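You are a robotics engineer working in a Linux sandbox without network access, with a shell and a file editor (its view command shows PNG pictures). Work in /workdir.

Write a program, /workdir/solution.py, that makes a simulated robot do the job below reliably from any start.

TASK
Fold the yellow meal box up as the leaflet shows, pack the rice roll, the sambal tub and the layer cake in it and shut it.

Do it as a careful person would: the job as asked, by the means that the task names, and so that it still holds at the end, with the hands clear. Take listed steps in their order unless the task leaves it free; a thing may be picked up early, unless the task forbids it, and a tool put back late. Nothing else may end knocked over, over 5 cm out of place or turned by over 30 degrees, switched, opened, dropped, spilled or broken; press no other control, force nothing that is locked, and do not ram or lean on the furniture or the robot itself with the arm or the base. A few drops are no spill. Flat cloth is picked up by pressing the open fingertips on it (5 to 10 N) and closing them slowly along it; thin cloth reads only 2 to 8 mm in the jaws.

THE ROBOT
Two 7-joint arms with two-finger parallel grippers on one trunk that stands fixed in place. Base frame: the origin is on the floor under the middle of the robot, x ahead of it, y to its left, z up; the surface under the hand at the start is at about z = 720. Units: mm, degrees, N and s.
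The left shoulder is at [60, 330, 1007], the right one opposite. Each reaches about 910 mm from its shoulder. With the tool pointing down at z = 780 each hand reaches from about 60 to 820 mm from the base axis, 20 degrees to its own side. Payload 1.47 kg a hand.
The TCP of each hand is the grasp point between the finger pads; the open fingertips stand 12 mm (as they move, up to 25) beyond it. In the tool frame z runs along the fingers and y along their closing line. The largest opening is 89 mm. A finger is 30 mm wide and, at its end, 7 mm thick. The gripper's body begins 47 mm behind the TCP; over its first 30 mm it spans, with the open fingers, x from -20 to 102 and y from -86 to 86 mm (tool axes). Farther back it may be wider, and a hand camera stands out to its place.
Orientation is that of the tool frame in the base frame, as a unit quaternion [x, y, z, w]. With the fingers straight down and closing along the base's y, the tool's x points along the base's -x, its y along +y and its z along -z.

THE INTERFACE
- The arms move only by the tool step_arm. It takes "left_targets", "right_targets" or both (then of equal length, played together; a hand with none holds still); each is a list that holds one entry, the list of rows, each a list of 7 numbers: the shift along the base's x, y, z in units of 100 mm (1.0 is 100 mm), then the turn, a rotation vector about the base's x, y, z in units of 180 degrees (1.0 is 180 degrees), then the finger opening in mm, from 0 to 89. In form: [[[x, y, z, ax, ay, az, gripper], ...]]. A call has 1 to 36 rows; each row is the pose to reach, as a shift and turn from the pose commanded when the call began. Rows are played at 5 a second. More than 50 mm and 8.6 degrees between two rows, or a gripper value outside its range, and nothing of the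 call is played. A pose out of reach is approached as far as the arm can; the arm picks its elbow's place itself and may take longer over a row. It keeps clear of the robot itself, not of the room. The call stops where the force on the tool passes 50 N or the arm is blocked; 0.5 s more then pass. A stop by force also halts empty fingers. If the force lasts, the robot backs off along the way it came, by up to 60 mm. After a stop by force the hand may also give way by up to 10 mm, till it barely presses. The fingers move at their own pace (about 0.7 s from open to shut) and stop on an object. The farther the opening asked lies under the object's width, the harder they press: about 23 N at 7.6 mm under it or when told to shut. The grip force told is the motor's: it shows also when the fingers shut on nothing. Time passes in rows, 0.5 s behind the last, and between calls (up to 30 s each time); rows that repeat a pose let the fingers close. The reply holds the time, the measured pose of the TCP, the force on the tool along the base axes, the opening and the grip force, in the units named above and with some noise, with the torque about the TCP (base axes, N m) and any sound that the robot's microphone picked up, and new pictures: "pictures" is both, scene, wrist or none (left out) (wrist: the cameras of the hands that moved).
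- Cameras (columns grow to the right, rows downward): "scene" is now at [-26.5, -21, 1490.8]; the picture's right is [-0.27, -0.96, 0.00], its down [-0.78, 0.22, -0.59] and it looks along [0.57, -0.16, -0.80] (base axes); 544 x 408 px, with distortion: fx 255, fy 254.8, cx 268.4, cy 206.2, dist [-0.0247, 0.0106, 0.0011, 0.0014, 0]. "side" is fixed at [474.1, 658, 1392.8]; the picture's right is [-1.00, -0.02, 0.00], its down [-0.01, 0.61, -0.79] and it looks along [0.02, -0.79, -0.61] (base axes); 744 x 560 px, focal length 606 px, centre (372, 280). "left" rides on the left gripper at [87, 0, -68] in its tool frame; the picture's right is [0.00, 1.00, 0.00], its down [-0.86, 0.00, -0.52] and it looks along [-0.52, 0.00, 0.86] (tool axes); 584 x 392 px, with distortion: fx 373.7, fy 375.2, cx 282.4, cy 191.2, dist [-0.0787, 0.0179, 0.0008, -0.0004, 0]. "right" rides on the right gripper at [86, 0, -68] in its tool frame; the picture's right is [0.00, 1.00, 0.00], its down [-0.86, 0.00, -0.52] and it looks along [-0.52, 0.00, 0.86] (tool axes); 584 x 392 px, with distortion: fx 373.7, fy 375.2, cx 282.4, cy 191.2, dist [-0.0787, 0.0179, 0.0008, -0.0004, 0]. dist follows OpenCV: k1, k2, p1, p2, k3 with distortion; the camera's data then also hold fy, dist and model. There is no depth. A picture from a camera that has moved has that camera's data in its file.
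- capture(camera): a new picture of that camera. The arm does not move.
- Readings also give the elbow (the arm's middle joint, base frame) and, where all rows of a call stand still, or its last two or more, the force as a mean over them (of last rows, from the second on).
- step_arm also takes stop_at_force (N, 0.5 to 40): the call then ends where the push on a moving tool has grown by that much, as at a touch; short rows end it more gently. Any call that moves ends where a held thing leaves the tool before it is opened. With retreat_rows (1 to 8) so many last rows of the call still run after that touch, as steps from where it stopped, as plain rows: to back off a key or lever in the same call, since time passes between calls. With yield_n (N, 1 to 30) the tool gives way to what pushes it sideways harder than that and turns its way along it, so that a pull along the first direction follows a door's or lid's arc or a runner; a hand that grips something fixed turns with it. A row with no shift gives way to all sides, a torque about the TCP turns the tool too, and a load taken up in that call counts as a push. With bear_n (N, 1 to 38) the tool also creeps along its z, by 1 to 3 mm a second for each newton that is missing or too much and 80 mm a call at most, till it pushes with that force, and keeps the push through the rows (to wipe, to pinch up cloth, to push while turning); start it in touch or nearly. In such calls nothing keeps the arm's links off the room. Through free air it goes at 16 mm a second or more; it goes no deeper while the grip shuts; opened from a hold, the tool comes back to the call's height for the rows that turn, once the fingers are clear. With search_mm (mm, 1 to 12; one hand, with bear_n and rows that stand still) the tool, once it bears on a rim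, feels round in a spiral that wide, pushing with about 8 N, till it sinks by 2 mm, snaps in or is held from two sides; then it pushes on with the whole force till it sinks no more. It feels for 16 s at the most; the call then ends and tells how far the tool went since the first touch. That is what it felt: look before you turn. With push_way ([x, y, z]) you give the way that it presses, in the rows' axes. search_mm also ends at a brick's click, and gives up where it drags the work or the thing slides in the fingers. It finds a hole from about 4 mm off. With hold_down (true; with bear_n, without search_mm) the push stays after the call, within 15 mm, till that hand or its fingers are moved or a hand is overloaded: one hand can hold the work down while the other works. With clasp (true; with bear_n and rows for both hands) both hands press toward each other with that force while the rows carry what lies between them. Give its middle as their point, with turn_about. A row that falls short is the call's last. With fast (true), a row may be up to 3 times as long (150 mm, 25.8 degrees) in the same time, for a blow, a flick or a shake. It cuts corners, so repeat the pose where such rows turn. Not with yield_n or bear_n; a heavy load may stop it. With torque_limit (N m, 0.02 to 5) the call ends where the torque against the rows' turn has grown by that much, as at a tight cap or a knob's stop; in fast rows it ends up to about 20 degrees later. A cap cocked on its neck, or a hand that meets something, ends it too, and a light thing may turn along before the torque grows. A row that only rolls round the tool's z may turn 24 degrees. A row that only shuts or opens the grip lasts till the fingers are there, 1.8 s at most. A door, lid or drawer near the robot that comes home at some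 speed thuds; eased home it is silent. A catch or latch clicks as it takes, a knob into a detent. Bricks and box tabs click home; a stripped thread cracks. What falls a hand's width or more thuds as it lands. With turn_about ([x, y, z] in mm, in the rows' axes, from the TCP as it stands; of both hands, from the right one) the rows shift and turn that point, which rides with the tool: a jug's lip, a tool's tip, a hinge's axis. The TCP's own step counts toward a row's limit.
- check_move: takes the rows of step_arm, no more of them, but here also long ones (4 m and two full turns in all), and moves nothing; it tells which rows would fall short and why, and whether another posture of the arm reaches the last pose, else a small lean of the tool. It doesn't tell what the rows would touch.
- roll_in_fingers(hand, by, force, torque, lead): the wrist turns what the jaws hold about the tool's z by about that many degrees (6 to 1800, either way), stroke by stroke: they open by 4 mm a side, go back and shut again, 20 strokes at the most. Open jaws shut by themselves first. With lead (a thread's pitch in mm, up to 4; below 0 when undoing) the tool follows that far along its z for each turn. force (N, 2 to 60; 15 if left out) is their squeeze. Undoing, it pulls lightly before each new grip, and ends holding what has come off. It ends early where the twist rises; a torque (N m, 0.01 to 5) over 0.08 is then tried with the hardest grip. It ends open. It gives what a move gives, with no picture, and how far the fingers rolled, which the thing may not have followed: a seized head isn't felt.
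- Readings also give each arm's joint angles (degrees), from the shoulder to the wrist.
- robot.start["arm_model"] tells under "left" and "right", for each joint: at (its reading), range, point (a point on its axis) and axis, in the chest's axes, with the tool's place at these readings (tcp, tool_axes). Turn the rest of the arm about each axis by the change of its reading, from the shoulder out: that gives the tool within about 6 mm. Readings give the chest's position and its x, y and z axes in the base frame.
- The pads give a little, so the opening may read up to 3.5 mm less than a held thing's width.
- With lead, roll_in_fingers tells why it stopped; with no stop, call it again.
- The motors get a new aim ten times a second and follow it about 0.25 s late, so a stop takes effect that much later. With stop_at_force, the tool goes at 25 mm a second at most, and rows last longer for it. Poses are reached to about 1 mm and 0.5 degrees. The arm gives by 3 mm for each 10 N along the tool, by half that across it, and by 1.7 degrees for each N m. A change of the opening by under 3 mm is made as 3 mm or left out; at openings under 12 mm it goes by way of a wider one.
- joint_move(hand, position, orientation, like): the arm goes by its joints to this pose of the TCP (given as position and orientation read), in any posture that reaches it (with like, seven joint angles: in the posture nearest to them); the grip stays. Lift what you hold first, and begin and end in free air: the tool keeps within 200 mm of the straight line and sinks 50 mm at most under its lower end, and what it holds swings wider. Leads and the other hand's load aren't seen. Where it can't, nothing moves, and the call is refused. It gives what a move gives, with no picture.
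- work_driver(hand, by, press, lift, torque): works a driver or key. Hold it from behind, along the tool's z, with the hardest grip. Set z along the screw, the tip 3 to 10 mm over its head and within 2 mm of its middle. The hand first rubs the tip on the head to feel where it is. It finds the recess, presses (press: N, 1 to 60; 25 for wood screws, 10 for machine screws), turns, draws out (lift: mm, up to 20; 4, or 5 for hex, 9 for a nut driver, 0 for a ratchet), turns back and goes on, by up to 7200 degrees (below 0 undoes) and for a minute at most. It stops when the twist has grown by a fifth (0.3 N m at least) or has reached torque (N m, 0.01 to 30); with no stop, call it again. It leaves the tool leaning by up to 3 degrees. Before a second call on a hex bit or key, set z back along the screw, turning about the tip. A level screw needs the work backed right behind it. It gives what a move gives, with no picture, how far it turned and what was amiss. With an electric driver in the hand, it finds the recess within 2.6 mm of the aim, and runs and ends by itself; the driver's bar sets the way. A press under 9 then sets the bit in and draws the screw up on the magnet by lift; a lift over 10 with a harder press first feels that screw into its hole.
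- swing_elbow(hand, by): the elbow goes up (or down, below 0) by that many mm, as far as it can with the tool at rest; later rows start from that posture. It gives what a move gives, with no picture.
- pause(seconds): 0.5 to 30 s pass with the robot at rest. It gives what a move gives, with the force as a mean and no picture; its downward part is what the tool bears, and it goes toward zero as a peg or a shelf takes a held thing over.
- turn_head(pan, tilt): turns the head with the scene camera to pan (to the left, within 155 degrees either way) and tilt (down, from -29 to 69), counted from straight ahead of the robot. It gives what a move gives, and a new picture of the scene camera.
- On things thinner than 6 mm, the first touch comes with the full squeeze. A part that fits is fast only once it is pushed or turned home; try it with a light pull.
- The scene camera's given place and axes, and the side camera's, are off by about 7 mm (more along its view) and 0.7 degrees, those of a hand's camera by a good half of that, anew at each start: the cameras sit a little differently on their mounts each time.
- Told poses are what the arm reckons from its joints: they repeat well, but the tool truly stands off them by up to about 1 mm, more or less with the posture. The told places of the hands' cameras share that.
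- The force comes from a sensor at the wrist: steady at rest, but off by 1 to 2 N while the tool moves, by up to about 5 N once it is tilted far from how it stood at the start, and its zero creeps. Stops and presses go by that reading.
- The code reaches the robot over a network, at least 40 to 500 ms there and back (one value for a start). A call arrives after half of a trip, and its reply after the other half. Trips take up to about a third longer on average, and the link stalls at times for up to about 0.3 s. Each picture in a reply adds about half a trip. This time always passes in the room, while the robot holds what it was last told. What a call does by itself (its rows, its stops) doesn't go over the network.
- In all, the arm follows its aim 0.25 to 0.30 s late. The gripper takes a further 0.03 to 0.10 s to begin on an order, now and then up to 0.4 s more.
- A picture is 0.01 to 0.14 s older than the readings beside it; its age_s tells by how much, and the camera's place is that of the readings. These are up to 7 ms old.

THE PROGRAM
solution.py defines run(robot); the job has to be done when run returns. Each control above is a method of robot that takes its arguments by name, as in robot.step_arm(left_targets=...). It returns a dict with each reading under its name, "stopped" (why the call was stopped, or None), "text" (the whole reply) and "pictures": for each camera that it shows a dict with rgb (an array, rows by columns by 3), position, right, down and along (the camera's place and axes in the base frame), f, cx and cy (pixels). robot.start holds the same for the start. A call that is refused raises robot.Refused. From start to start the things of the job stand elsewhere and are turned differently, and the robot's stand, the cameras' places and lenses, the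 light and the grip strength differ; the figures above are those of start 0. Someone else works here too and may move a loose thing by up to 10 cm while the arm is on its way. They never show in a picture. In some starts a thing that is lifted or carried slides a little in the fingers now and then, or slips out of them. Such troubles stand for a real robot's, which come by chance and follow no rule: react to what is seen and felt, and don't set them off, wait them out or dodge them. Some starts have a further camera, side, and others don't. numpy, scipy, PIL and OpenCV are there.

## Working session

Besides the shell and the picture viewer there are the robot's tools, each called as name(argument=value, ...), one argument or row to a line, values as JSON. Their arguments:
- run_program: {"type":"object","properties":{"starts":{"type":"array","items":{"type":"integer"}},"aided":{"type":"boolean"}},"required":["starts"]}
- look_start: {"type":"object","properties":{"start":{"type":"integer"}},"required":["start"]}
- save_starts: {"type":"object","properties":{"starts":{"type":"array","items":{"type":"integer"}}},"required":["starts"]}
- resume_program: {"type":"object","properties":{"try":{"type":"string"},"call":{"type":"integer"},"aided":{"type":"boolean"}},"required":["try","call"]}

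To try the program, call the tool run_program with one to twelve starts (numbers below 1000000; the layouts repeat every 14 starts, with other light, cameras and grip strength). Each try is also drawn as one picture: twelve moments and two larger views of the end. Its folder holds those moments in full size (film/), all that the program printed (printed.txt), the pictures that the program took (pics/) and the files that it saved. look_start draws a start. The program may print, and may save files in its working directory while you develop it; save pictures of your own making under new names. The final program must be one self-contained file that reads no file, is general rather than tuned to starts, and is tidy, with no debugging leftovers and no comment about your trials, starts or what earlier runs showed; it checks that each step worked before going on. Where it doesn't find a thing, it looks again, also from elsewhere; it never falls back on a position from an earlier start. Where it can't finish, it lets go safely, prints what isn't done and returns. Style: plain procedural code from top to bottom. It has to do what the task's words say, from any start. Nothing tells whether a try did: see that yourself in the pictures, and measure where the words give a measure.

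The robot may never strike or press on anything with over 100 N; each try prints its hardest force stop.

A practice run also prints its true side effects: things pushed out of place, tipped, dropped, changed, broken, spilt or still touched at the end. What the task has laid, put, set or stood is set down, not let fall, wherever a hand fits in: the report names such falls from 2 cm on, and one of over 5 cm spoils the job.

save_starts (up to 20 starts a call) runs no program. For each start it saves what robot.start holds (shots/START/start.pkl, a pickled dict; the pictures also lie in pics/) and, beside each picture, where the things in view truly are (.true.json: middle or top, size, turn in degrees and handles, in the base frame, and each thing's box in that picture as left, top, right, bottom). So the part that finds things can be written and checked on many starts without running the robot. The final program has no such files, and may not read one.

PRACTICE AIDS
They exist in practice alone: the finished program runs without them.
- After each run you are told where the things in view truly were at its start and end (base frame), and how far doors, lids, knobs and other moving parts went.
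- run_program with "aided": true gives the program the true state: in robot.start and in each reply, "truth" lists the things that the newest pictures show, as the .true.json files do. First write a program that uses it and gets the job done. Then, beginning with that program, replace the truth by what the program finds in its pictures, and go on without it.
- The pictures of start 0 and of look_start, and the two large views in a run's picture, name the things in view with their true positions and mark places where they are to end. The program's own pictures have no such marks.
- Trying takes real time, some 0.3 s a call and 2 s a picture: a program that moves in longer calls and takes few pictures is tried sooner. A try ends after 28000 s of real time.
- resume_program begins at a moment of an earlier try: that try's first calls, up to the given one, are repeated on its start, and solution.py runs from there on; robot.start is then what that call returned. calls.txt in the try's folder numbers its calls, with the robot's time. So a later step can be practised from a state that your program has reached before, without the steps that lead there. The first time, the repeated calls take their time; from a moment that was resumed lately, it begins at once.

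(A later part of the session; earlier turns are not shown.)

run_program(
  starts=[114,116,118,119,121,123,125],
  aided=true,
)

```text
start 114: the program ran to its end; ended at 968 s after 463 calls; force stops 0; side effects: none; picture: runs/094_start114/film.png
truly, at the start (base frame, mm): yellow meal box middle [517.0, -142.0, 721.0], turned -12.0 degrees; rice roll middle [458.0, -441.0, 738.0], turned 91.0 degrees; yellow meal box inside top [517.0, -141.0, 723.0], turned -12.0 degrees; sambal tub middle [533.0, -439.0, 738.0], turned 91.0 degrees; layer cake middle [607.0, -437.0, 738.0], turned 91.0 degrees; yellow meal box left back ear middle [421.0, -16.0, 721.0], turned to 0.0 degrees (shut 90.0, open 0.0); yellow meal box back wall middle [539.0, -39.0, 721.0], turned to -0.0 degrees (shut 90.0, open 0.0); yellow meal box left lid wing middle [455.0, 86.0, 721.0], turned to 0.0 degrees (shut 90.0, open 0.0); yellow meal box inner wall middle [481.0, -308.0, 721.0], turned to -0.0 degrees (shut 90.0, open 0.0); yellow meal box lid middle [561.0, 59.0, 721.0], turned to 0.0 degrees (shut 90.0, open 0.0); yellow meal box left side middle [399.0, -117.0, 721.0], turned to -0.0 degrees (shut 90.0, open 0.0); yellow meal box wall top middle [487.0, -277.0, 721.0], turned to -0.0 degrees (shut 90.0, open 0.0); serving tray middle [533.0, -439.0, 725.0], turned 91.0 degrees; yellow meal box left front ear middle [377.0, -217.0, 721.0], turned to -0.0 degrees (shut 90.0, open 0.0); yellow meal box front wall middle [494.0, -246.0, 721.0], turned to -0.0 degrees (shut 90.0, open 0.0); yellow meal box lid flap middle [581.0, 153.0, 721.0], turned to 0.0 degrees (shut 90.0, open 0.0)
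truly, at the end (base frame, mm): yellow meal box middle [507.0, -60.0, 721.0], turned -15.0 degrees; rice roll middle [476.0, -54.0, 737.0], turned -105.0 degrees; yellow meal box inside top [507.0, -58.0, 723.0], turned -15.0 degrees; sambal tub middle [548.0, -32.0, 737.0], turned 17.0 degrees; layer cake middle [533.0, -93.0, 737.0], turned -104.0 degrees; yellow meal box wall top middle [488.0, -131.0, 780.0], turned to 88.5 degrees (shut 90.0, open 0.0); yellow meal box lid middle [508.0, -53.0, 778.0], turned to 93.1 degrees (shut 90.0, open 0.0); yellow meal box lid flap middle [490.0, -123.0, 752.0], turned to 86.8 degrees (shut 90.0, open 0.0); yellow meal box inner wall middle [489.0, -127.0, 751.0], turned to 90.8 degrees (shut 90.0, open 0.0); yellow meal box front wall middle [487.0, -134.0, 751.0], turned to 89.5 degrees (shut 90.0, open 0.0); yellow meal box right front ear middle [548.0, -146.0, 750.0], turned to 89.6 degrees (shut 90.0, open 0.0); yellow meal box left front ear middle [428.0, -115.0, 750.0], turned to 89.6 degrees (shut 90.0, open 0.0); yellow meal box right lid wing middle [589.0, -77.0, 756.0], turned to 97.3 degrees (shut 90.0, open 0.0); yellow meal box left lid wing middle [425.0, -34.0, 756.0], turned to 93.6 degrees (shut 90.0, open 0.0); yellow meal box right side middle [594.0, -82.0, 751.0], turned to 91.2 degrees (shut 90.0, open 0.0); yellow meal box left side middle [418.0, -37.0, 751.0], turned to 91.0 degrees (shut 90.0, open 0.0)
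truly, parts that move: yellow meal box left back ear turns from 90 (shut) to 0 (open) degrees: 0 at the start, -52.9 to 159.1 on the way, 91.4 at the end; yellow meal box back wall turns from 90 (shut) to 0 (open) degrees: -0 at the start, -0.2 to 90.5 on the way, 88 at the end; yellow meal box left lid wing turns from 90 (shut) to 0 (open) degrees: 0 at the start, 0 to 159.5 on the way, 93.6 at the end; yellow meal box inner wall turns from 90 (shut) to 0 (open) degrees: -0 at the start, -0 to 109.1 on the way, 90.8 at the end; yellow meal box lid turns from 90 (shut) to 0 (open) degrees: 0 at the start, -0.9 to 93.1 on the way, 93.1 at the end; yellow meal box left side turns from 90 (shut) to 0 (open) degrees: -0 at the start, -0 to 153.2 on the way, 91 at the end; yellow meal box wall top turns from 90 (shut) to 0 (open) degrees: -0 at the start, -0 to 98.7 on the way, 88.5 at the end; yellow meal box left front ear turns from 90 (shut) to 0 (open) degrees: -0 at the start, -52.9 to 156.1 on the way, 89.6 at the end
The box is folded, packed and shut.

start 116: the program ran to its end; ended at 1030 s after 481 calls; force stops 0; side effects: none; picture: runs/094_start116/film.png
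truly, at the start (base frame, mm): yellow meal box middle [480.0, -26.0, 721.0], turned -78.0 degrees; rice roll middle [630.0, -340.0, 738.0], turned -54.0 degrees; yellow meal box inside top [482.0, -26.0, 723.0], turned -78.0 degrees; sambal tub middle [570.0, -385.0, 738.0], turned -53.0 degrees; layer cake middle [510.0, -430.0, 738.0], turned -53.0 degrees; yellow meal box back wall middle [584.0, -3.0, 721.0], turned to -0.0 degrees (shut 90.0, open 0.0); yellow meal box left side middle [455.0, 92.0, 721.0], turned to -0.0 degrees (shut 90.0, open 0.0); yellow meal box left back ear middle [555.0, 114.0, 721.0], turned to 0.0 degrees (shut 90.0, open 0.0); yellow meal box front wall middle [377.0, -48.0, 721.0], turned to -0.0 degrees (shut 90.0, open 0.0); yellow meal box right side middle [506.0, -144.0, 721.0], turned to -0.0 degrees (shut 90.0, open 0.0); yellow meal box right back ear middle [606.0, -122.0, 721.0], turned to 0.0 degrees (shut 90.0, open 0.0); yellow meal box lid middle [682.0, 18.0, 721.0], turned to 0.0 degrees (shut 90.0, open 0.0); yellow meal box left front ear middle [354.0, 70.0, 721.0], turned to -0.0 degrees (shut 90.0, open 0.0); yellow meal box wall top middle [346.0, -55.0, 721.0], turned to -0.0 degrees (shut 90.0, open 0.0); yellow meal box left lid wing middle [662.0, 126.0, 721.0], turned to 0.0 degrees (shut 90.0, open 0.0); yellow meal box right front ear middle [406.0, -166.0, 721.0], turned to -0.0 degrees (shut 90.0, open 0.0)
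truly, at the end (base frame, mm): yellow meal box middle [506.0, -60.0, 721.0], turned -14.0 degrees; rice roll middle [475.0, -55.0, 737.0], turned 77.0 degrees; yellow meal box inside top [507.0, -58.0, 723.0], turned -14.0 degrees; sambal tub middle [547.0, -33.0, 737.0], turned -153.0 degrees; yellow meal box wall top middle [489.0, -131.0, 780.0], turned to 88.4 degrees (shut 90.0, open 0.0); yellow meal box lid middle [508.0, -53.0, 778.0], turned to 93.6 degrees (shut 90.0, open 0.0); yellow meal box lid flap middle [491.0, -123.0, 751.0], turned to 86.3 degrees (shut 90.0, open 0.0); yellow meal box inner wall middle [490.0, -128.0, 751.0], turned to 90.9 degrees (shut 90.0, open 0.0); yellow meal box front wall middle [488.0, -135.0, 751.0], turned to 89.5 degrees (shut 90.0, open 0.0); yellow meal box right front ear middle [549.0, -146.0, 750.0], turned to 89.6 degrees (shut 90.0, open 0.0); yellow meal box left front ear middle [429.0, -117.0, 750.0], turned to 89.6 degrees (shut 90.0, open 0.0); yellow meal box right lid wing middle [589.0, -76.0, 755.0], turned to 97.3 degrees (shut 90.0, open 0.0); yellow meal box left lid wing middle [424.0, -36.0, 755.0], turned to 93.7 degrees (shut 90.0, open 0.0); yellow meal box right side middle [594.0, -81.0, 751.0], turned to 91.2 degrees (shut 90.0, open 0.0); yellow meal box left side middle [417.0, -38.0, 751.0], turned to 90.1 degrees (shut 90.0, open 0.0); yellow meal box back wall middle [524.0, 15.0, 751.0], turned to 88.0 degrees (shut 90.0, open 0.0)
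truly, parts that move: yellow meal box back wall turns from 90 (shut) to 0 (open) degrees: -0 at the start, -0.4 to 90.5 on the way, 88 at the end; yellow meal box left side turns from 90 (shut) to 0 (open) degrees: -0 at the start, -0 to 151.6 on the way, 90.1 at the end; yellow meal box left back ear turns from 90 (shut) to 0 (open) degrees: 0 at the start, -47 to 156.8 on the way, 90.8 at the end; yellow meal box front wall turns from 90 (shut) to 0 (open) degrees: -0 at the start, -0 to 90.4 on the way, 89.5 at the end; yellow meal box right side turns from 90 (shut) to 0 (open) degrees: -0 at the start, -0 to 157.4 on the way, 91.2 at the end; yellow meal box right back ear turns from 90 (shut) to 0 (open) degrees: 0 at the start, -66.5 to 155.7 on the way, 91.1 at the end; yellow meal box lid turns from 90 (shut) to 0 (open) degrees: 0 at the start, -0.9 to 93.6 on the way, 93.6 at the end; yellow meal box left front ear turns from 90 (shut) to 0 (open) degrees: -0 at the start, -47.1 to 155.3 on the way, 89.6 at the end
The box is folded, packed and shut.

start 118: the program ran to its end; ended at 893 s after 467 calls; force stops 0; side effects: none; picture: runs/094_start118/film.png
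truly, at the start (base frame, mm): yellow meal box middle [622.0, -18.0, 721.0], turned -11.0 degrees; rice roll middle [495.0, -417.0, 738.0], turned 139.0 degrees; yellow meal box inside top [623.0, -17.0, 723.0], turned -11.0 degrees; sambal tub middle [544.0, -361.0, 738.0], turned 139.0 degrees; layer cake middle [594.0, -304.0, 738.0], turned 139.0 degrees; serving tray middle [544.0, -361.0, 725.0], turned 139.0 degrees; yellow meal box left side middle [504.0, 5.0, 721.0], turned to -0.0 degrees (shut 90.0, open 0.0); yellow meal box left front ear middle [485.0, -96.0, 721.0], turned to -0.0 degrees (shut 90.0, open 0.0); yellow meal box left back ear middle [523.0, 105.0, 721.0], turned to 0.0 degrees (shut 90.0, open 0.0); yellow meal box front wall middle [602.0, -122.0, 721.0], turned to -0.0 degrees (shut 90.0, open 0.0); yellow meal box back wall middle [642.0, 86.0, 721.0], turned to -0.0 degrees (shut 90.0, open 0.0); yellow meal box wall top middle [596.0, -154.0, 721.0], turned to -0.0 degrees (shut 90.0, open 0.0); yellow meal box inner wall middle [590.0, -185.0, 721.0], turned to 0.0 degrees (shut 90.0, open 0.0); yellow meal box left lid wing middle [555.0, 208.0, 721.0], turned to 0.0 degrees (shut 90.0, open 0.0); yellow meal box lid middle [661.0, 184.0, 721.0], turned to 0.0 degrees (shut 90.0, open 0.0); yellow meal box right side middle [741.0, -41.0, 721.0], turned to -0.0 degrees (shut 90.0, open 0.0)
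truly, at the end (base frame, mm): yellow meal box middle [505.0, -59.0, 721.0], turned -14.0 degrees; rice roll middle [474.0, -56.0, 737.0], turned 76.0 degrees; yellow meal box inside top [505.0, -57.0, 723.0], turned -14.0 degrees; sambal tub middle [547.0, -32.0, 737.0], turned 20.0 degrees; layer cake middle [532.0, -93.0, 737.0], turned 76.0 degrees; yellow meal box wall top middle [486.0, -130.0, 780.0], turned to 88.4 degrees (shut 90.0, open 0.0); yellow meal box lid middle [506.0, -52.0, 777.0], turned to 93.7 degrees (shut 90.0, open 0.0); yellow meal box lid flap middle [488.0, -122.0, 751.0], turned to 86.2 degrees (shut 90.0, open 0.0); yellow meal box inner wall middle [487.0, -127.0, 751.0], turned to 90.9 degrees (shut 90.0, open 0.0); yellow meal box front wall middle [486.0, -133.0, 751.0], turned to 89.5 degrees (shut 90.0, open 0.0); yellow meal box right front ear middle [546.0, -145.0, 750.0], turned to 89.6 degrees (shut 90.0, open 0.0); yellow meal box left front ear middle [427.0, -115.0, 750.0], turned to 89.6 degrees (shut 90.0, open 0.0); yellow meal box right lid wing middle [587.0, -76.0, 755.0], turned to 96.8 degrees (shut 90.0, open 0.0); yellow meal box left lid wing middle [423.0, -34.0, 755.0], turned to 94.0 degrees (shut 90.0, open 0.0); yellow meal box right side middle [593.0, -81.0, 751.0], turned to 91.2 degrees (shut 90.0, open 0.0); yellow meal box left side middle [416.0, -37.0, 751.0], turned to 91.2 degrees (shut 90.0, open 0.0)
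truly, parts that move: yellow meal box left side turns from 90 (shut) to 0 (open) degrees: -0 at the start, -0 to 153.9 on the way, 91.2 at the end; yellow meal box left front ear turns from 90 (shut) to 0 (open) degrees: -0 at the start, -55.3 to 155.9 on the way, 89.6 at the end; yellow meal box left back ear turns from 90 (shut) to 0 (open) degrees: 0 at the start, -55.3 to 157.7 on the way, 91.2 at the end; yellow meal box front wall turns from 90 (shut) to 0 (open) degrees: -0 at the start, -0 to 90.5 on the way, 89.5 at the end; yellow meal box back wall turns from 90 (shut) to 0 (open) degrees: -0 at the start, -0.2 to 90.5 on the way, 88 at the end; yellow meal box wall top turns from 90 (shut) to 0 (open) degrees: -0 at the start, -0 to 98.7 on the way, 88.4 at the end; yellow meal box inner wall turns from 90 (shut) to 0 (open) degrees: 0 at the start, 0 to 109.8 on the way, 90.9 at the end; yellow meal box left lid wing turns from 90 (shut) to 0 (open) degrees: 0 at the start, 0 to 160.6 on the way, 94 at the end
The box is folded, packed and shut.

start 119: the program ran to its end; ended at 897 s after 463 calls; force stops 0; side effects: none; picture: runs/094_start119/film.png
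truly, at the start (base frame, mm): yellow meal box middle [483.0, -101.0, 721.0], turned 15.0 degrees; rice roll middle [452.0, -549.0, 738.0], turned 146.0 degrees; yellow meal box inside top [482.0, -100.0, 723.0], turned 15.0 degrees; sambal tub middle [495.0, -487.0, 738.0], turned 146.0 degrees; layer cake middle [537.0, -425.0, 738.0], turned 146.0 degrees; yellow meal box back wall middle [456.0, 1.0, 721.0], turned to -0.0 degrees (shut 90.0, open 0.0); yellow meal box left back ear middle [340.0, -32.0, 721.0], turned to 0.0 degrees (shut 90.0, open 0.0); yellow meal box right back ear middle [574.0, 28.0, 721.0], turned to 0.0 degrees (shut 90.0, open 0.0); yellow meal box left side middle [366.0, -132.0, 721.0], turned to 0.0 degrees (shut 90.0, open 0.0); serving tray middle [495.0, -487.0, 725.0], turned 146.0 degrees; yellow meal box lid middle [431.0, 98.0, 721.0], turned to -0.0 degrees (shut 90.0, open 0.0); yellow meal box right side middle [600.0, -71.0, 721.0], turned to -0.0 degrees (shut 90.0, open 0.0); yellow meal box front wall middle [509.0, -204.0, 721.0], turned to -0.0 degrees (shut 90.0, open 0.0); yellow meal box left lid wing middle [325.0, 74.0, 721.0], turned to 0.0 degrees (shut 90.0, open 0.0); yellow meal box right lid wing middle [536.0, 129.0, 721.0], turned to 0.0 degrees (shut 90.0, open 0.0); yellow meal box left front ear middle [392.0, -231.0, 721.0], turned to -0.0 degrees (shut 90.0, open 0.0)
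truly, at the end (base frame, mm): yellow meal box middle [502.0, -59.0, 721.0], turned -14.0 degrees; rice roll middle [471.0, -52.0, 737.0], turned 76.0 degrees; yellow meal box inside top [503.0, -58.0, 723.0], turned -14.0 degrees; sambal tub middle [544.0, -28.0, 737.0], turned 12.0 degrees; layer cake middle [529.0, -92.0, 737.0], turned 76.0 degrees; yellow meal box wall top middle [484.0, -131.0, 780.0], turned to 88.3 degrees (shut 90.0, open 0.0); yellow meal box lid middle [504.0, -53.0, 778.0], turned to 93.0 degrees (shut 90.0, open 0.0); yellow meal box lid flap middle [486.0, -123.0, 752.0], turned to 86.8 degrees (shut 90.0, open 0.0); yellow meal box inner wall middle [485.0, -127.0, 751.0], turned to 91.0 degrees (shut 90.0, open 0.0); yellow meal box front wall middle [483.0, -134.0, 751.0], turned to 89.5 degrees (shut 90.0, open 0.0); yellow meal box right front ear middle [544.0, -146.0, 750.0], turned to 89.6 degrees (shut 90.0, open 0.0); yellow meal box left front ear middle [425.0, -115.0, 750.0], turned to 89.6 degrees (shut 90.0, open 0.0); yellow meal box right lid wing middle [585.0, -76.0, 756.0], turned to 97.0 degrees (shut 90.0, open 0.0); yellow meal box left lid wing middle [420.0, -34.0, 756.0], turned to 93.8 degrees (shut 90.0, open 0.0); yellow meal box right side middle [590.0, -82.0, 751.0], turned to 91.3 degrees (shut 90.0, open 0.0); yellow meal box left side middle [414.0, -37.0, 751.0], turned to 91.3 degrees (shut 90.0, open 0.0)
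truly, parts that move: yellow meal box back wall turns from 90 (shut) to 0 (open) degrees: -0 at the start, -0.5 to 90.5 on the way, 88 at the end; yellow meal box left back ear turns from 90 (shut) to 0 (open) degrees: 0 at the start, -55.6 to 156.5 on the way, 91 at the end; yellow meal box right back ear turns from 90 (shut) to 0 (open) degrees: 0 at the start, -68.2 to 158.2 on the way, 91.2 at the end; yellow meal box left side turns from 90 (shut) to 0 (open) degrees: 0 at the start, 0 to 154 on the way, 91.3 at the end; yellow meal box lid turns from 90 (shut) to 0 (open) degrees: -0 at the start, -1 to 93 on the way, 93 at the end; yellow meal box right side turns from 90 (shut) to 0 (open) degrees: -0 at the start, -0 to 157.9 on the way, 91.3 at the end; yellow meal box front wall turns from 90 (shut) to 0 (open) degrees: -0 at the start, -0.1 to 90.5 on the way, 89.5 at the end; yellow meal box left lid wing turns from 90 (shut) to 0 (open) degrees: 0 at the start, 0 to 160 on the way, 93.8 at the end
The box is folded, packed and shut.

start 121: the program ran to its end; ended at 897 s after 456 calls; force stops 0; side effects: none; picture: runs/094_start121/film.png
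truly, at the start (base frame, mm): yellow meal box middle [620.0, 26.0, 721.0], turned -22.0 degrees; rice roll middle [662.0, -292.0, 738.0], turned -7.0 degrees; yellow meal box inside top [621.0, 28.0, 723.0], turned -22.0 degrees; sambal tub middle [653.0, -367.0, 738.0], turned -7.0 degrees; layer cake middle [644.0, -441.0, 738.0], turned -7.0 degrees; yellow meal box left side middle [508.0, 71.0, 721.0], turned to -0.0 degrees (shut 90.0, open 0.0); yellow meal box left back ear middle [546.0, 166.0, 721.0], turned to 0.0 degrees (shut 90.0, open 0.0); yellow meal box left front ear middle [470.0, -24.0, 721.0], turned to -0.0 degrees (shut 90.0, open 0.0); yellow meal box back wall middle [660.0, 125.0, 721.0], turned to -0.0 degrees (shut 90.0, open 0.0); yellow meal box front wall middle [581.0, -72.0, 721.0], turned to -0.0 degrees (shut 90.0, open 0.0); yellow meal box left lid wing middle [597.0, 261.0, 721.0], turned to 0.0 degrees (shut 90.0, open 0.0); yellow meal box wall top middle [569.0, -102.0, 721.0], turned to -0.0 degrees (shut 90.0, open 0.0); yellow meal box inner wall middle [557.0, -132.0, 721.0], turned to -0.0 degrees (shut 90.0, open 0.0); yellow meal box lid middle [697.0, 218.0, 721.0], turned to 0.0 degrees (shut 90.0, open 0.0); yellow meal box right side middle [732.0, -18.0, 721.0], turned to -0.0 degrees (shut 90.0, open 0.0); yellow meal box right back ear middle [770.0, 77.0, 721.0], turned to 0.0 degrees (shut 90.0, open 0.0)
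truly, at the end (base frame, mm): yellow meal box middle [504.0, -60.0, 721.0], turned -14.0 degrees; rice roll middle [471.0, -57.0, 737.0], turned -104.0 degrees; yellow meal box inside top [504.0, -58.0, 723.0], turned -14.0 degrees; sambal tub middle [545.0, -35.0, 737.0], turned -157.0 degrees; layer cake middle [529.0, -95.0, 737.0], turned -104.0 degrees; yellow meal box wall top middle [486.0, -131.0, 780.0], turned to 88.8 degrees (shut 90.0, open 0.0); yellow meal box lid middle [506.0, -53.0, 777.0], turned to 93.9 degrees (shut 90.0, open 0.0); yellow meal box inner wall middle [486.0, -127.0, 751.0], turned to 90.5 degrees (shut 90.0, open 0.0); yellow meal box lid flap middle [488.0, -123.0, 750.0], turned to 86.0 degrees (shut 90.0, open 0.0); yellow meal box front wall middle [485.0, -134.0, 751.0], turned to 89.5 degrees (shut 90.0, open 0.0); yellow meal box left front ear middle [426.0, -116.0, 750.0], turned to 89.6 degrees (shut 90.0, open 0.0); yellow meal box right front ear middle [545.0, -146.0, 750.0], turned to 89.6 degrees (shut 90.0, open 0.0); yellow meal box right lid wing middle [587.0, -77.0, 755.0], turned to 96.9 degrees (shut 90.0, open 0.0); yellow meal box left lid wing middle [422.0, -35.0, 755.0], turned to 94.5 degrees (shut 90.0, open 0.0); yellow meal box left side middle [416.0, -37.0, 751.0], turned to 90.7 degrees (shut 90.0, open 0.0); yellow meal box right side middle [592.0, -83.0, 751.0], turned to 91.3 degrees (shut 90.0, open 0.0)
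truly, parts that move: yellow meal box left side turns from 90 (shut) to 0 (open) degrees: -0 at the start, -0 to 152.9 on the way, 90.7 at the end; yellow meal box left back ear turns from 90 (shut) to 0 (open) degrees: 0 at the start, -51.5 to 156.7 on the way, 91.1 at the end; yellow meal box left front ear turns from 90 (shut) to 0 (open) degrees: -0 at the start, -51.5 to 156 on the way, 89.6 at the end; yellow meal box back wall turns from 90 (shut) to 0 (open) degrees: -0 at the start, -0.2 to 90.5 on the way, 88 at the end; yellow meal box front wall turns from 90 (shut) to 0 (open) degrees: -0 at the start, -0 to 90.5 on the way, 89.5 at the end; yellow meal box left lid wing turns from 90 (shut) to 0 (open) degrees: 0 at the start, 0 to 161.2 on the way, 94.5 at the end; yellow meal box wall top turns from 90 (shut) to 0 (open) degrees: -0 at the start, -0 to 98.5 on the way, 88.8 at the end; yellow meal box inner wall turns from 90 (shut) to 0 (open) degrees: -0 at the start, -0 to 109.5 on the way, 90.5 at the end
The box is folded, packed and shut.

start 123: the program ran to its end; ended at 1117 s after 489 calls; force stops 0; side effects: none; picture: runs/094_start123/film.png
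truly, at the start (base frame, mm): yellow meal box middle [642.0, -92.0, 721.0], turned 33.0 degrees; rice roll middle [668.0, -381.0, 738.0], turned -80.0 degrees; yellow meal box inside top [641.0, -90.0, 723.0], turned 33.0 degrees; sambal tub middle [594.0, -395.0, 738.0], turned -80.0 degrees; layer cake middle [521.0, -408.0, 738.0], turned -80.0 degrees; serving tray middle [594.0, -395.0, 725.0], turned -80.0 degrees; yellow meal box back wall middle [584.0, -3.0, 721.0], turned to -0.0 degrees (shut 90.0, open 0.0); yellow meal box lid middle [529.0, 81.0, 721.0], turned to -0.0 degrees (shut 90.0, open 0.0); yellow meal box left lid wing middle [436.0, 24.0, 721.0], turned to 0.0 degrees (shut 90.0, open 0.0); yellow meal box left back ear middle [485.0, -72.0, 721.0], turned to 0.0 degrees (shut 90.0, open 0.0); yellow meal box lid flap middle [476.0, 161.0, 721.0], turned to 0.0 degrees (shut 90.0, open 0.0); yellow meal box left side middle [541.0, -158.0, 721.0], turned to 0.0 degrees (shut 90.0, open 0.0); yellow meal box right lid wing middle [618.0, 144.0, 721.0], turned to 0.0 degrees (shut 90.0, open 0.0); yellow meal box left front ear middle [598.0, -243.0, 721.0], turned to -0.0 degrees (shut 90.0, open 0.0); yellow meal box right back ear middle [686.0, 60.0, 721.0], turned to 0.0 degrees (shut 90.0, open 0.0); yellow meal box right side middle [743.0, -25.0, 721.0], turned to -0.0 degrees (shut 90.0, open 0.0)
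truly, at the end (base frame, mm): yellow meal box middle [505.0, -60.0, 721.0], turned -15.0 degrees; rice roll middle [473.0, -54.0, 737.0], turned 75.0 degrees; yellow meal box inside top [505.0, -58.0, 723.0], turned -15.0 degrees; sambal tub middle [546.0, -33.0, 737.0], turned -150.0 degrees; layer cake middle [531.0, -93.0, 737.0], turned 75.0 degrees; yellow meal box wall top middle [486.0, -131.0, 780.0], turned to 88.9 degrees (shut 90.0, open 0.0); yellow meal box lid middle [506.0, -53.0, 779.0], turned to 92.6 degrees (shut 90.0, open 0.0); yellow meal box lid flap middle [488.0, -123.0, 753.0], turned to 87.2 degrees (shut 90.0, open 0.0); yellow meal box inner wall middle [487.0, -127.0, 751.0], turned to 90.4 degrees (shut 90.0, open 0.0); yellow meal box front wall middle [485.0, -134.0, 751.0], turned to 89.5 degrees (shut 90.0, open 0.0); yellow meal box right front ear middle [546.0, -146.0, 750.0], turned to 89.6 degrees (shut 90.0, open 0.0); yellow meal box left front ear middle [427.0, -115.0, 750.0], turned to 89.6 degrees (shut 90.0, open 0.0); yellow meal box right lid wing middle [587.0, -77.0, 757.0], turned to 97.3 degrees (shut 90.0, open 0.0); yellow meal box left lid wing middle [423.0, -34.0, 757.0], turned to 95.1 degrees (shut 90.0, open 0.0); yellow meal box right side middle [593.0, -82.0, 751.0], turned to 91.2 degrees (shut 90.0, open 0.0); yellow meal box left side middle [417.0, -37.0, 751.0], turned to 91.2 degrees (shut 90.0, open 0.0)
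truly, parts that move: yellow meal box back wall turns from 90 (shut) to 0 (open) degrees: -0 at the start, -0.2 to 90.5 on the way, 88 at the end; yellow meal box lid turns from 90 (shut) to 0 (open) degrees: -0 at the start, -0.9 to 92.6 on the way, 92.6 at the end; yellow meal box left lid wing turns from 90 (shut) to 0 (open) degrees: 0 at the start, 0 to 161.6 on the way, 95.1 at the end; yellow meal box left back ear turns from 90 (shut) to 0 (open) degrees: 0 at the start, -53.8 to 156.5 on the way, 91.4 at the end; yellow meal box lid flap turns from 90 (shut) to 0 (open) degrees: 0 at the start, 0 to 113.9 on the way, 87.2 at the end; yellow meal box left side turns from 90 (shut) to 0 (open) degrees: 0 at the start, -0.1 to 153.5 on the way, 91.2 at the end; yellow meal box right lid wing turns from 90 (shut) to 0 (open) degrees: 0 at the start, 0 to 165 on the way, 97.3 at the end; yellow meal box left front ear turns from 90 (shut) to 0 (open) degrees: -0 at the start, -53.8 to 155.9 on the way, 89.6 at the end
The box is folded, packed and shut.

start 125: the program ran to its end; ended at 915 s after 468 calls; force stops 0; side effects: none; picture: runs/094_start125/film.png
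truly, at the start (base frame, mm): yellow meal box middle [466.0, -213.0, 721.0], turned 12.0 degrees; rice roll middle [573.0, -623.0, 738.0], turned -95.0 degrees; yellow meal box inside top [466.0, -211.0, 723.0], turned 12.0 degrees; sambal tub middle [499.0, -617.0, 738.0], turned -95.0 degrees; layer cake middle [424.0, -610.0, 738.0], turned -95.0 degrees; yellow meal box back wall middle [445.0, -109.0, 721.0], turned to -0.0 degrees (shut 90.0, open 0.0); yellow meal box right back ear middle [564.0, -88.0, 721.0], turned to 0.0 degrees (shut 90.0, open 0.0); yellow meal box lid middle [425.0, -11.0, 721.0], turned to -0.0 degrees (shut 90.0, open 0.0); yellow meal box right lid wing middle [531.0, 14.0, 721.0], turned to 0.0 degrees (shut 90.0, open 0.0); yellow meal box right side middle [584.0, -189.0, 721.0], turned to -0.0 degrees (shut 90.0, open 0.0); yellow meal box left back ear middle [328.0, -136.0, 721.0], turned to 0.0 degrees (shut 90.0, open 0.0); yellow meal box inner wall middle [500.0, -380.0, 721.0], turned to -0.0 degrees (shut 90.0, open 0.0); yellow meal box left lid wing middle [317.0, -29.0, 721.0], turned to 0.0 degrees (shut 90.0, open 0.0); yellow meal box wall top middle [494.0, -348.0, 721.0], turned to -0.0 degrees (shut 90.0, open 0.0); yellow meal box lid flap middle [406.0, 83.0, 721.0], turned to -0.0 degrees (shut 90.0, open 0.0); yellow meal box left side middle [348.0, -237.0, 721.0], turned to -0.0 degrees (shut 90.0, open 0.0)
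truly, at the end (base frame, mm): yellow meal box middle [503.0, -86.0, 721.0], turned -14.0 degrees; rice roll middle [474.0, -77.0, 737.0], turned 76.0 degrees; yellow meal box inside top [504.0, -84.0, 723.0], turned -14.0 degrees; sambal tub middle [546.0, -57.0, 737.0], turned -169.0 degrees; layer cake middle [531.0, -118.0, 737.0], turned 76.0 degrees; yellow meal box wall top middle [485.0, -157.0, 780.0], turned to 88.0 degrees (shut 90.0, open 0.0); yellow meal box lid middle [505.0, -79.0, 778.0], turned to 93.3 degrees (shut 90.0, open 0.0); yellow meal box lid flap middle [487.0, -149.0, 752.0], turned to 86.6 degrees (shut 90.0, open 0.0); yellow meal box inner wall middle [486.0, -153.0, 751.0], turned to 91.3 degrees (shut 90.0, open 0.0); yellow meal box front wall middle [485.0, -160.0, 751.0], turned to 89.5 degrees (shut 90.0, open 0.0); yellow meal box right front ear middle [545.0, -172.0, 750.0], turned to 89.6 degrees (shut 90.0, open 0.0); yellow meal box left front ear middle [425.0, -142.0, 750.0], turned to 89.6 degrees (shut 90.0, open 0.0); yellow meal box right lid wing middle [586.0, -102.0, 756.0], turned to 96.9 degrees (shut 90.0, open 0.0); yellow meal box left lid wing middle [421.0, -61.0, 756.0], turned to 94.0 degrees (shut 90.0, open 0.0); yellow meal box right side middle [591.0, -108.0, 751.0], turned to 91.2 degrees (shut 90.0, open 0.0); yellow meal box left side middle [415.0, -64.0, 751.0], turned to 90.6 degrees (shut 90.0, open 0.0)
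truly, parts that move: yellow meal box back wall turns from 90 (shut) to 0 (open) degrees: -0 at the start, -0.5 to 90.5 on the way, 88 at the end; yellow meal box right back ear turns from 90 (shut) to 0 (open) degrees: 0 at the start, -63.5 to 156.2 on the way, 90.7 at the end; yellow meal box lid turns from 90 (shut) to 0 (open) degrees: -0 at the start, -0.8 to 93.3 on the way, 93.3 at the end; yellow meal box right lid wing turns from 90 (shut) to 0 (open) degrees: 0 at the start, 0 to 164.9 on the way, 96.9 at the end; yellow meal box right side turns from 90 (shut) to 0 (open) degrees: -0 at the start, -0 to 156.5 on the way, 91.2 at the end; yellow meal box left back ear turns from 90 (shut) to 0 (open) degrees: 0 at the start, -51.5 to 157.3 on the way, 90.8 at the end; yellow meal box inner wall turns from 90 (shut) to 0 (open) degrees: -0 at the start, -0 to 109.6 on the way, 91.3 at the end; yellow meal box left lid wing turns from 90 (shut) to 0 (open) degrees: 0 at the start, 0 to 160.6 on the way, 94 at the end
The box is folded, packed and shut.
```

```bash
cd /workdir; ls; wc -l src/*.py; cat mk.sh
```

```text
dev
mk.sh
pics
runs
shots
solution.py
src
start0
  307 src/a_motion.py
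  251 src/b1_box.py
   87 src/b2_look.py
   68 src/b3_food.py
  579 src/c_steps.py
   51 src/d_aid.py
 1343 total
#!/bin/sh
# mk.sh aid|final [extra.py]
cd /workdir
B="src/a_motion.py src/b1_box.py src/b2_look.py src/b3_food.py src/c_steps.py"
case $1 in
aid) cat $B src/d_aid.py $2 > solution.py;;
final) cat $B > solution.py;;
esac
python3 -c "import ast;ast.parse(open('solution.py').read())"
```

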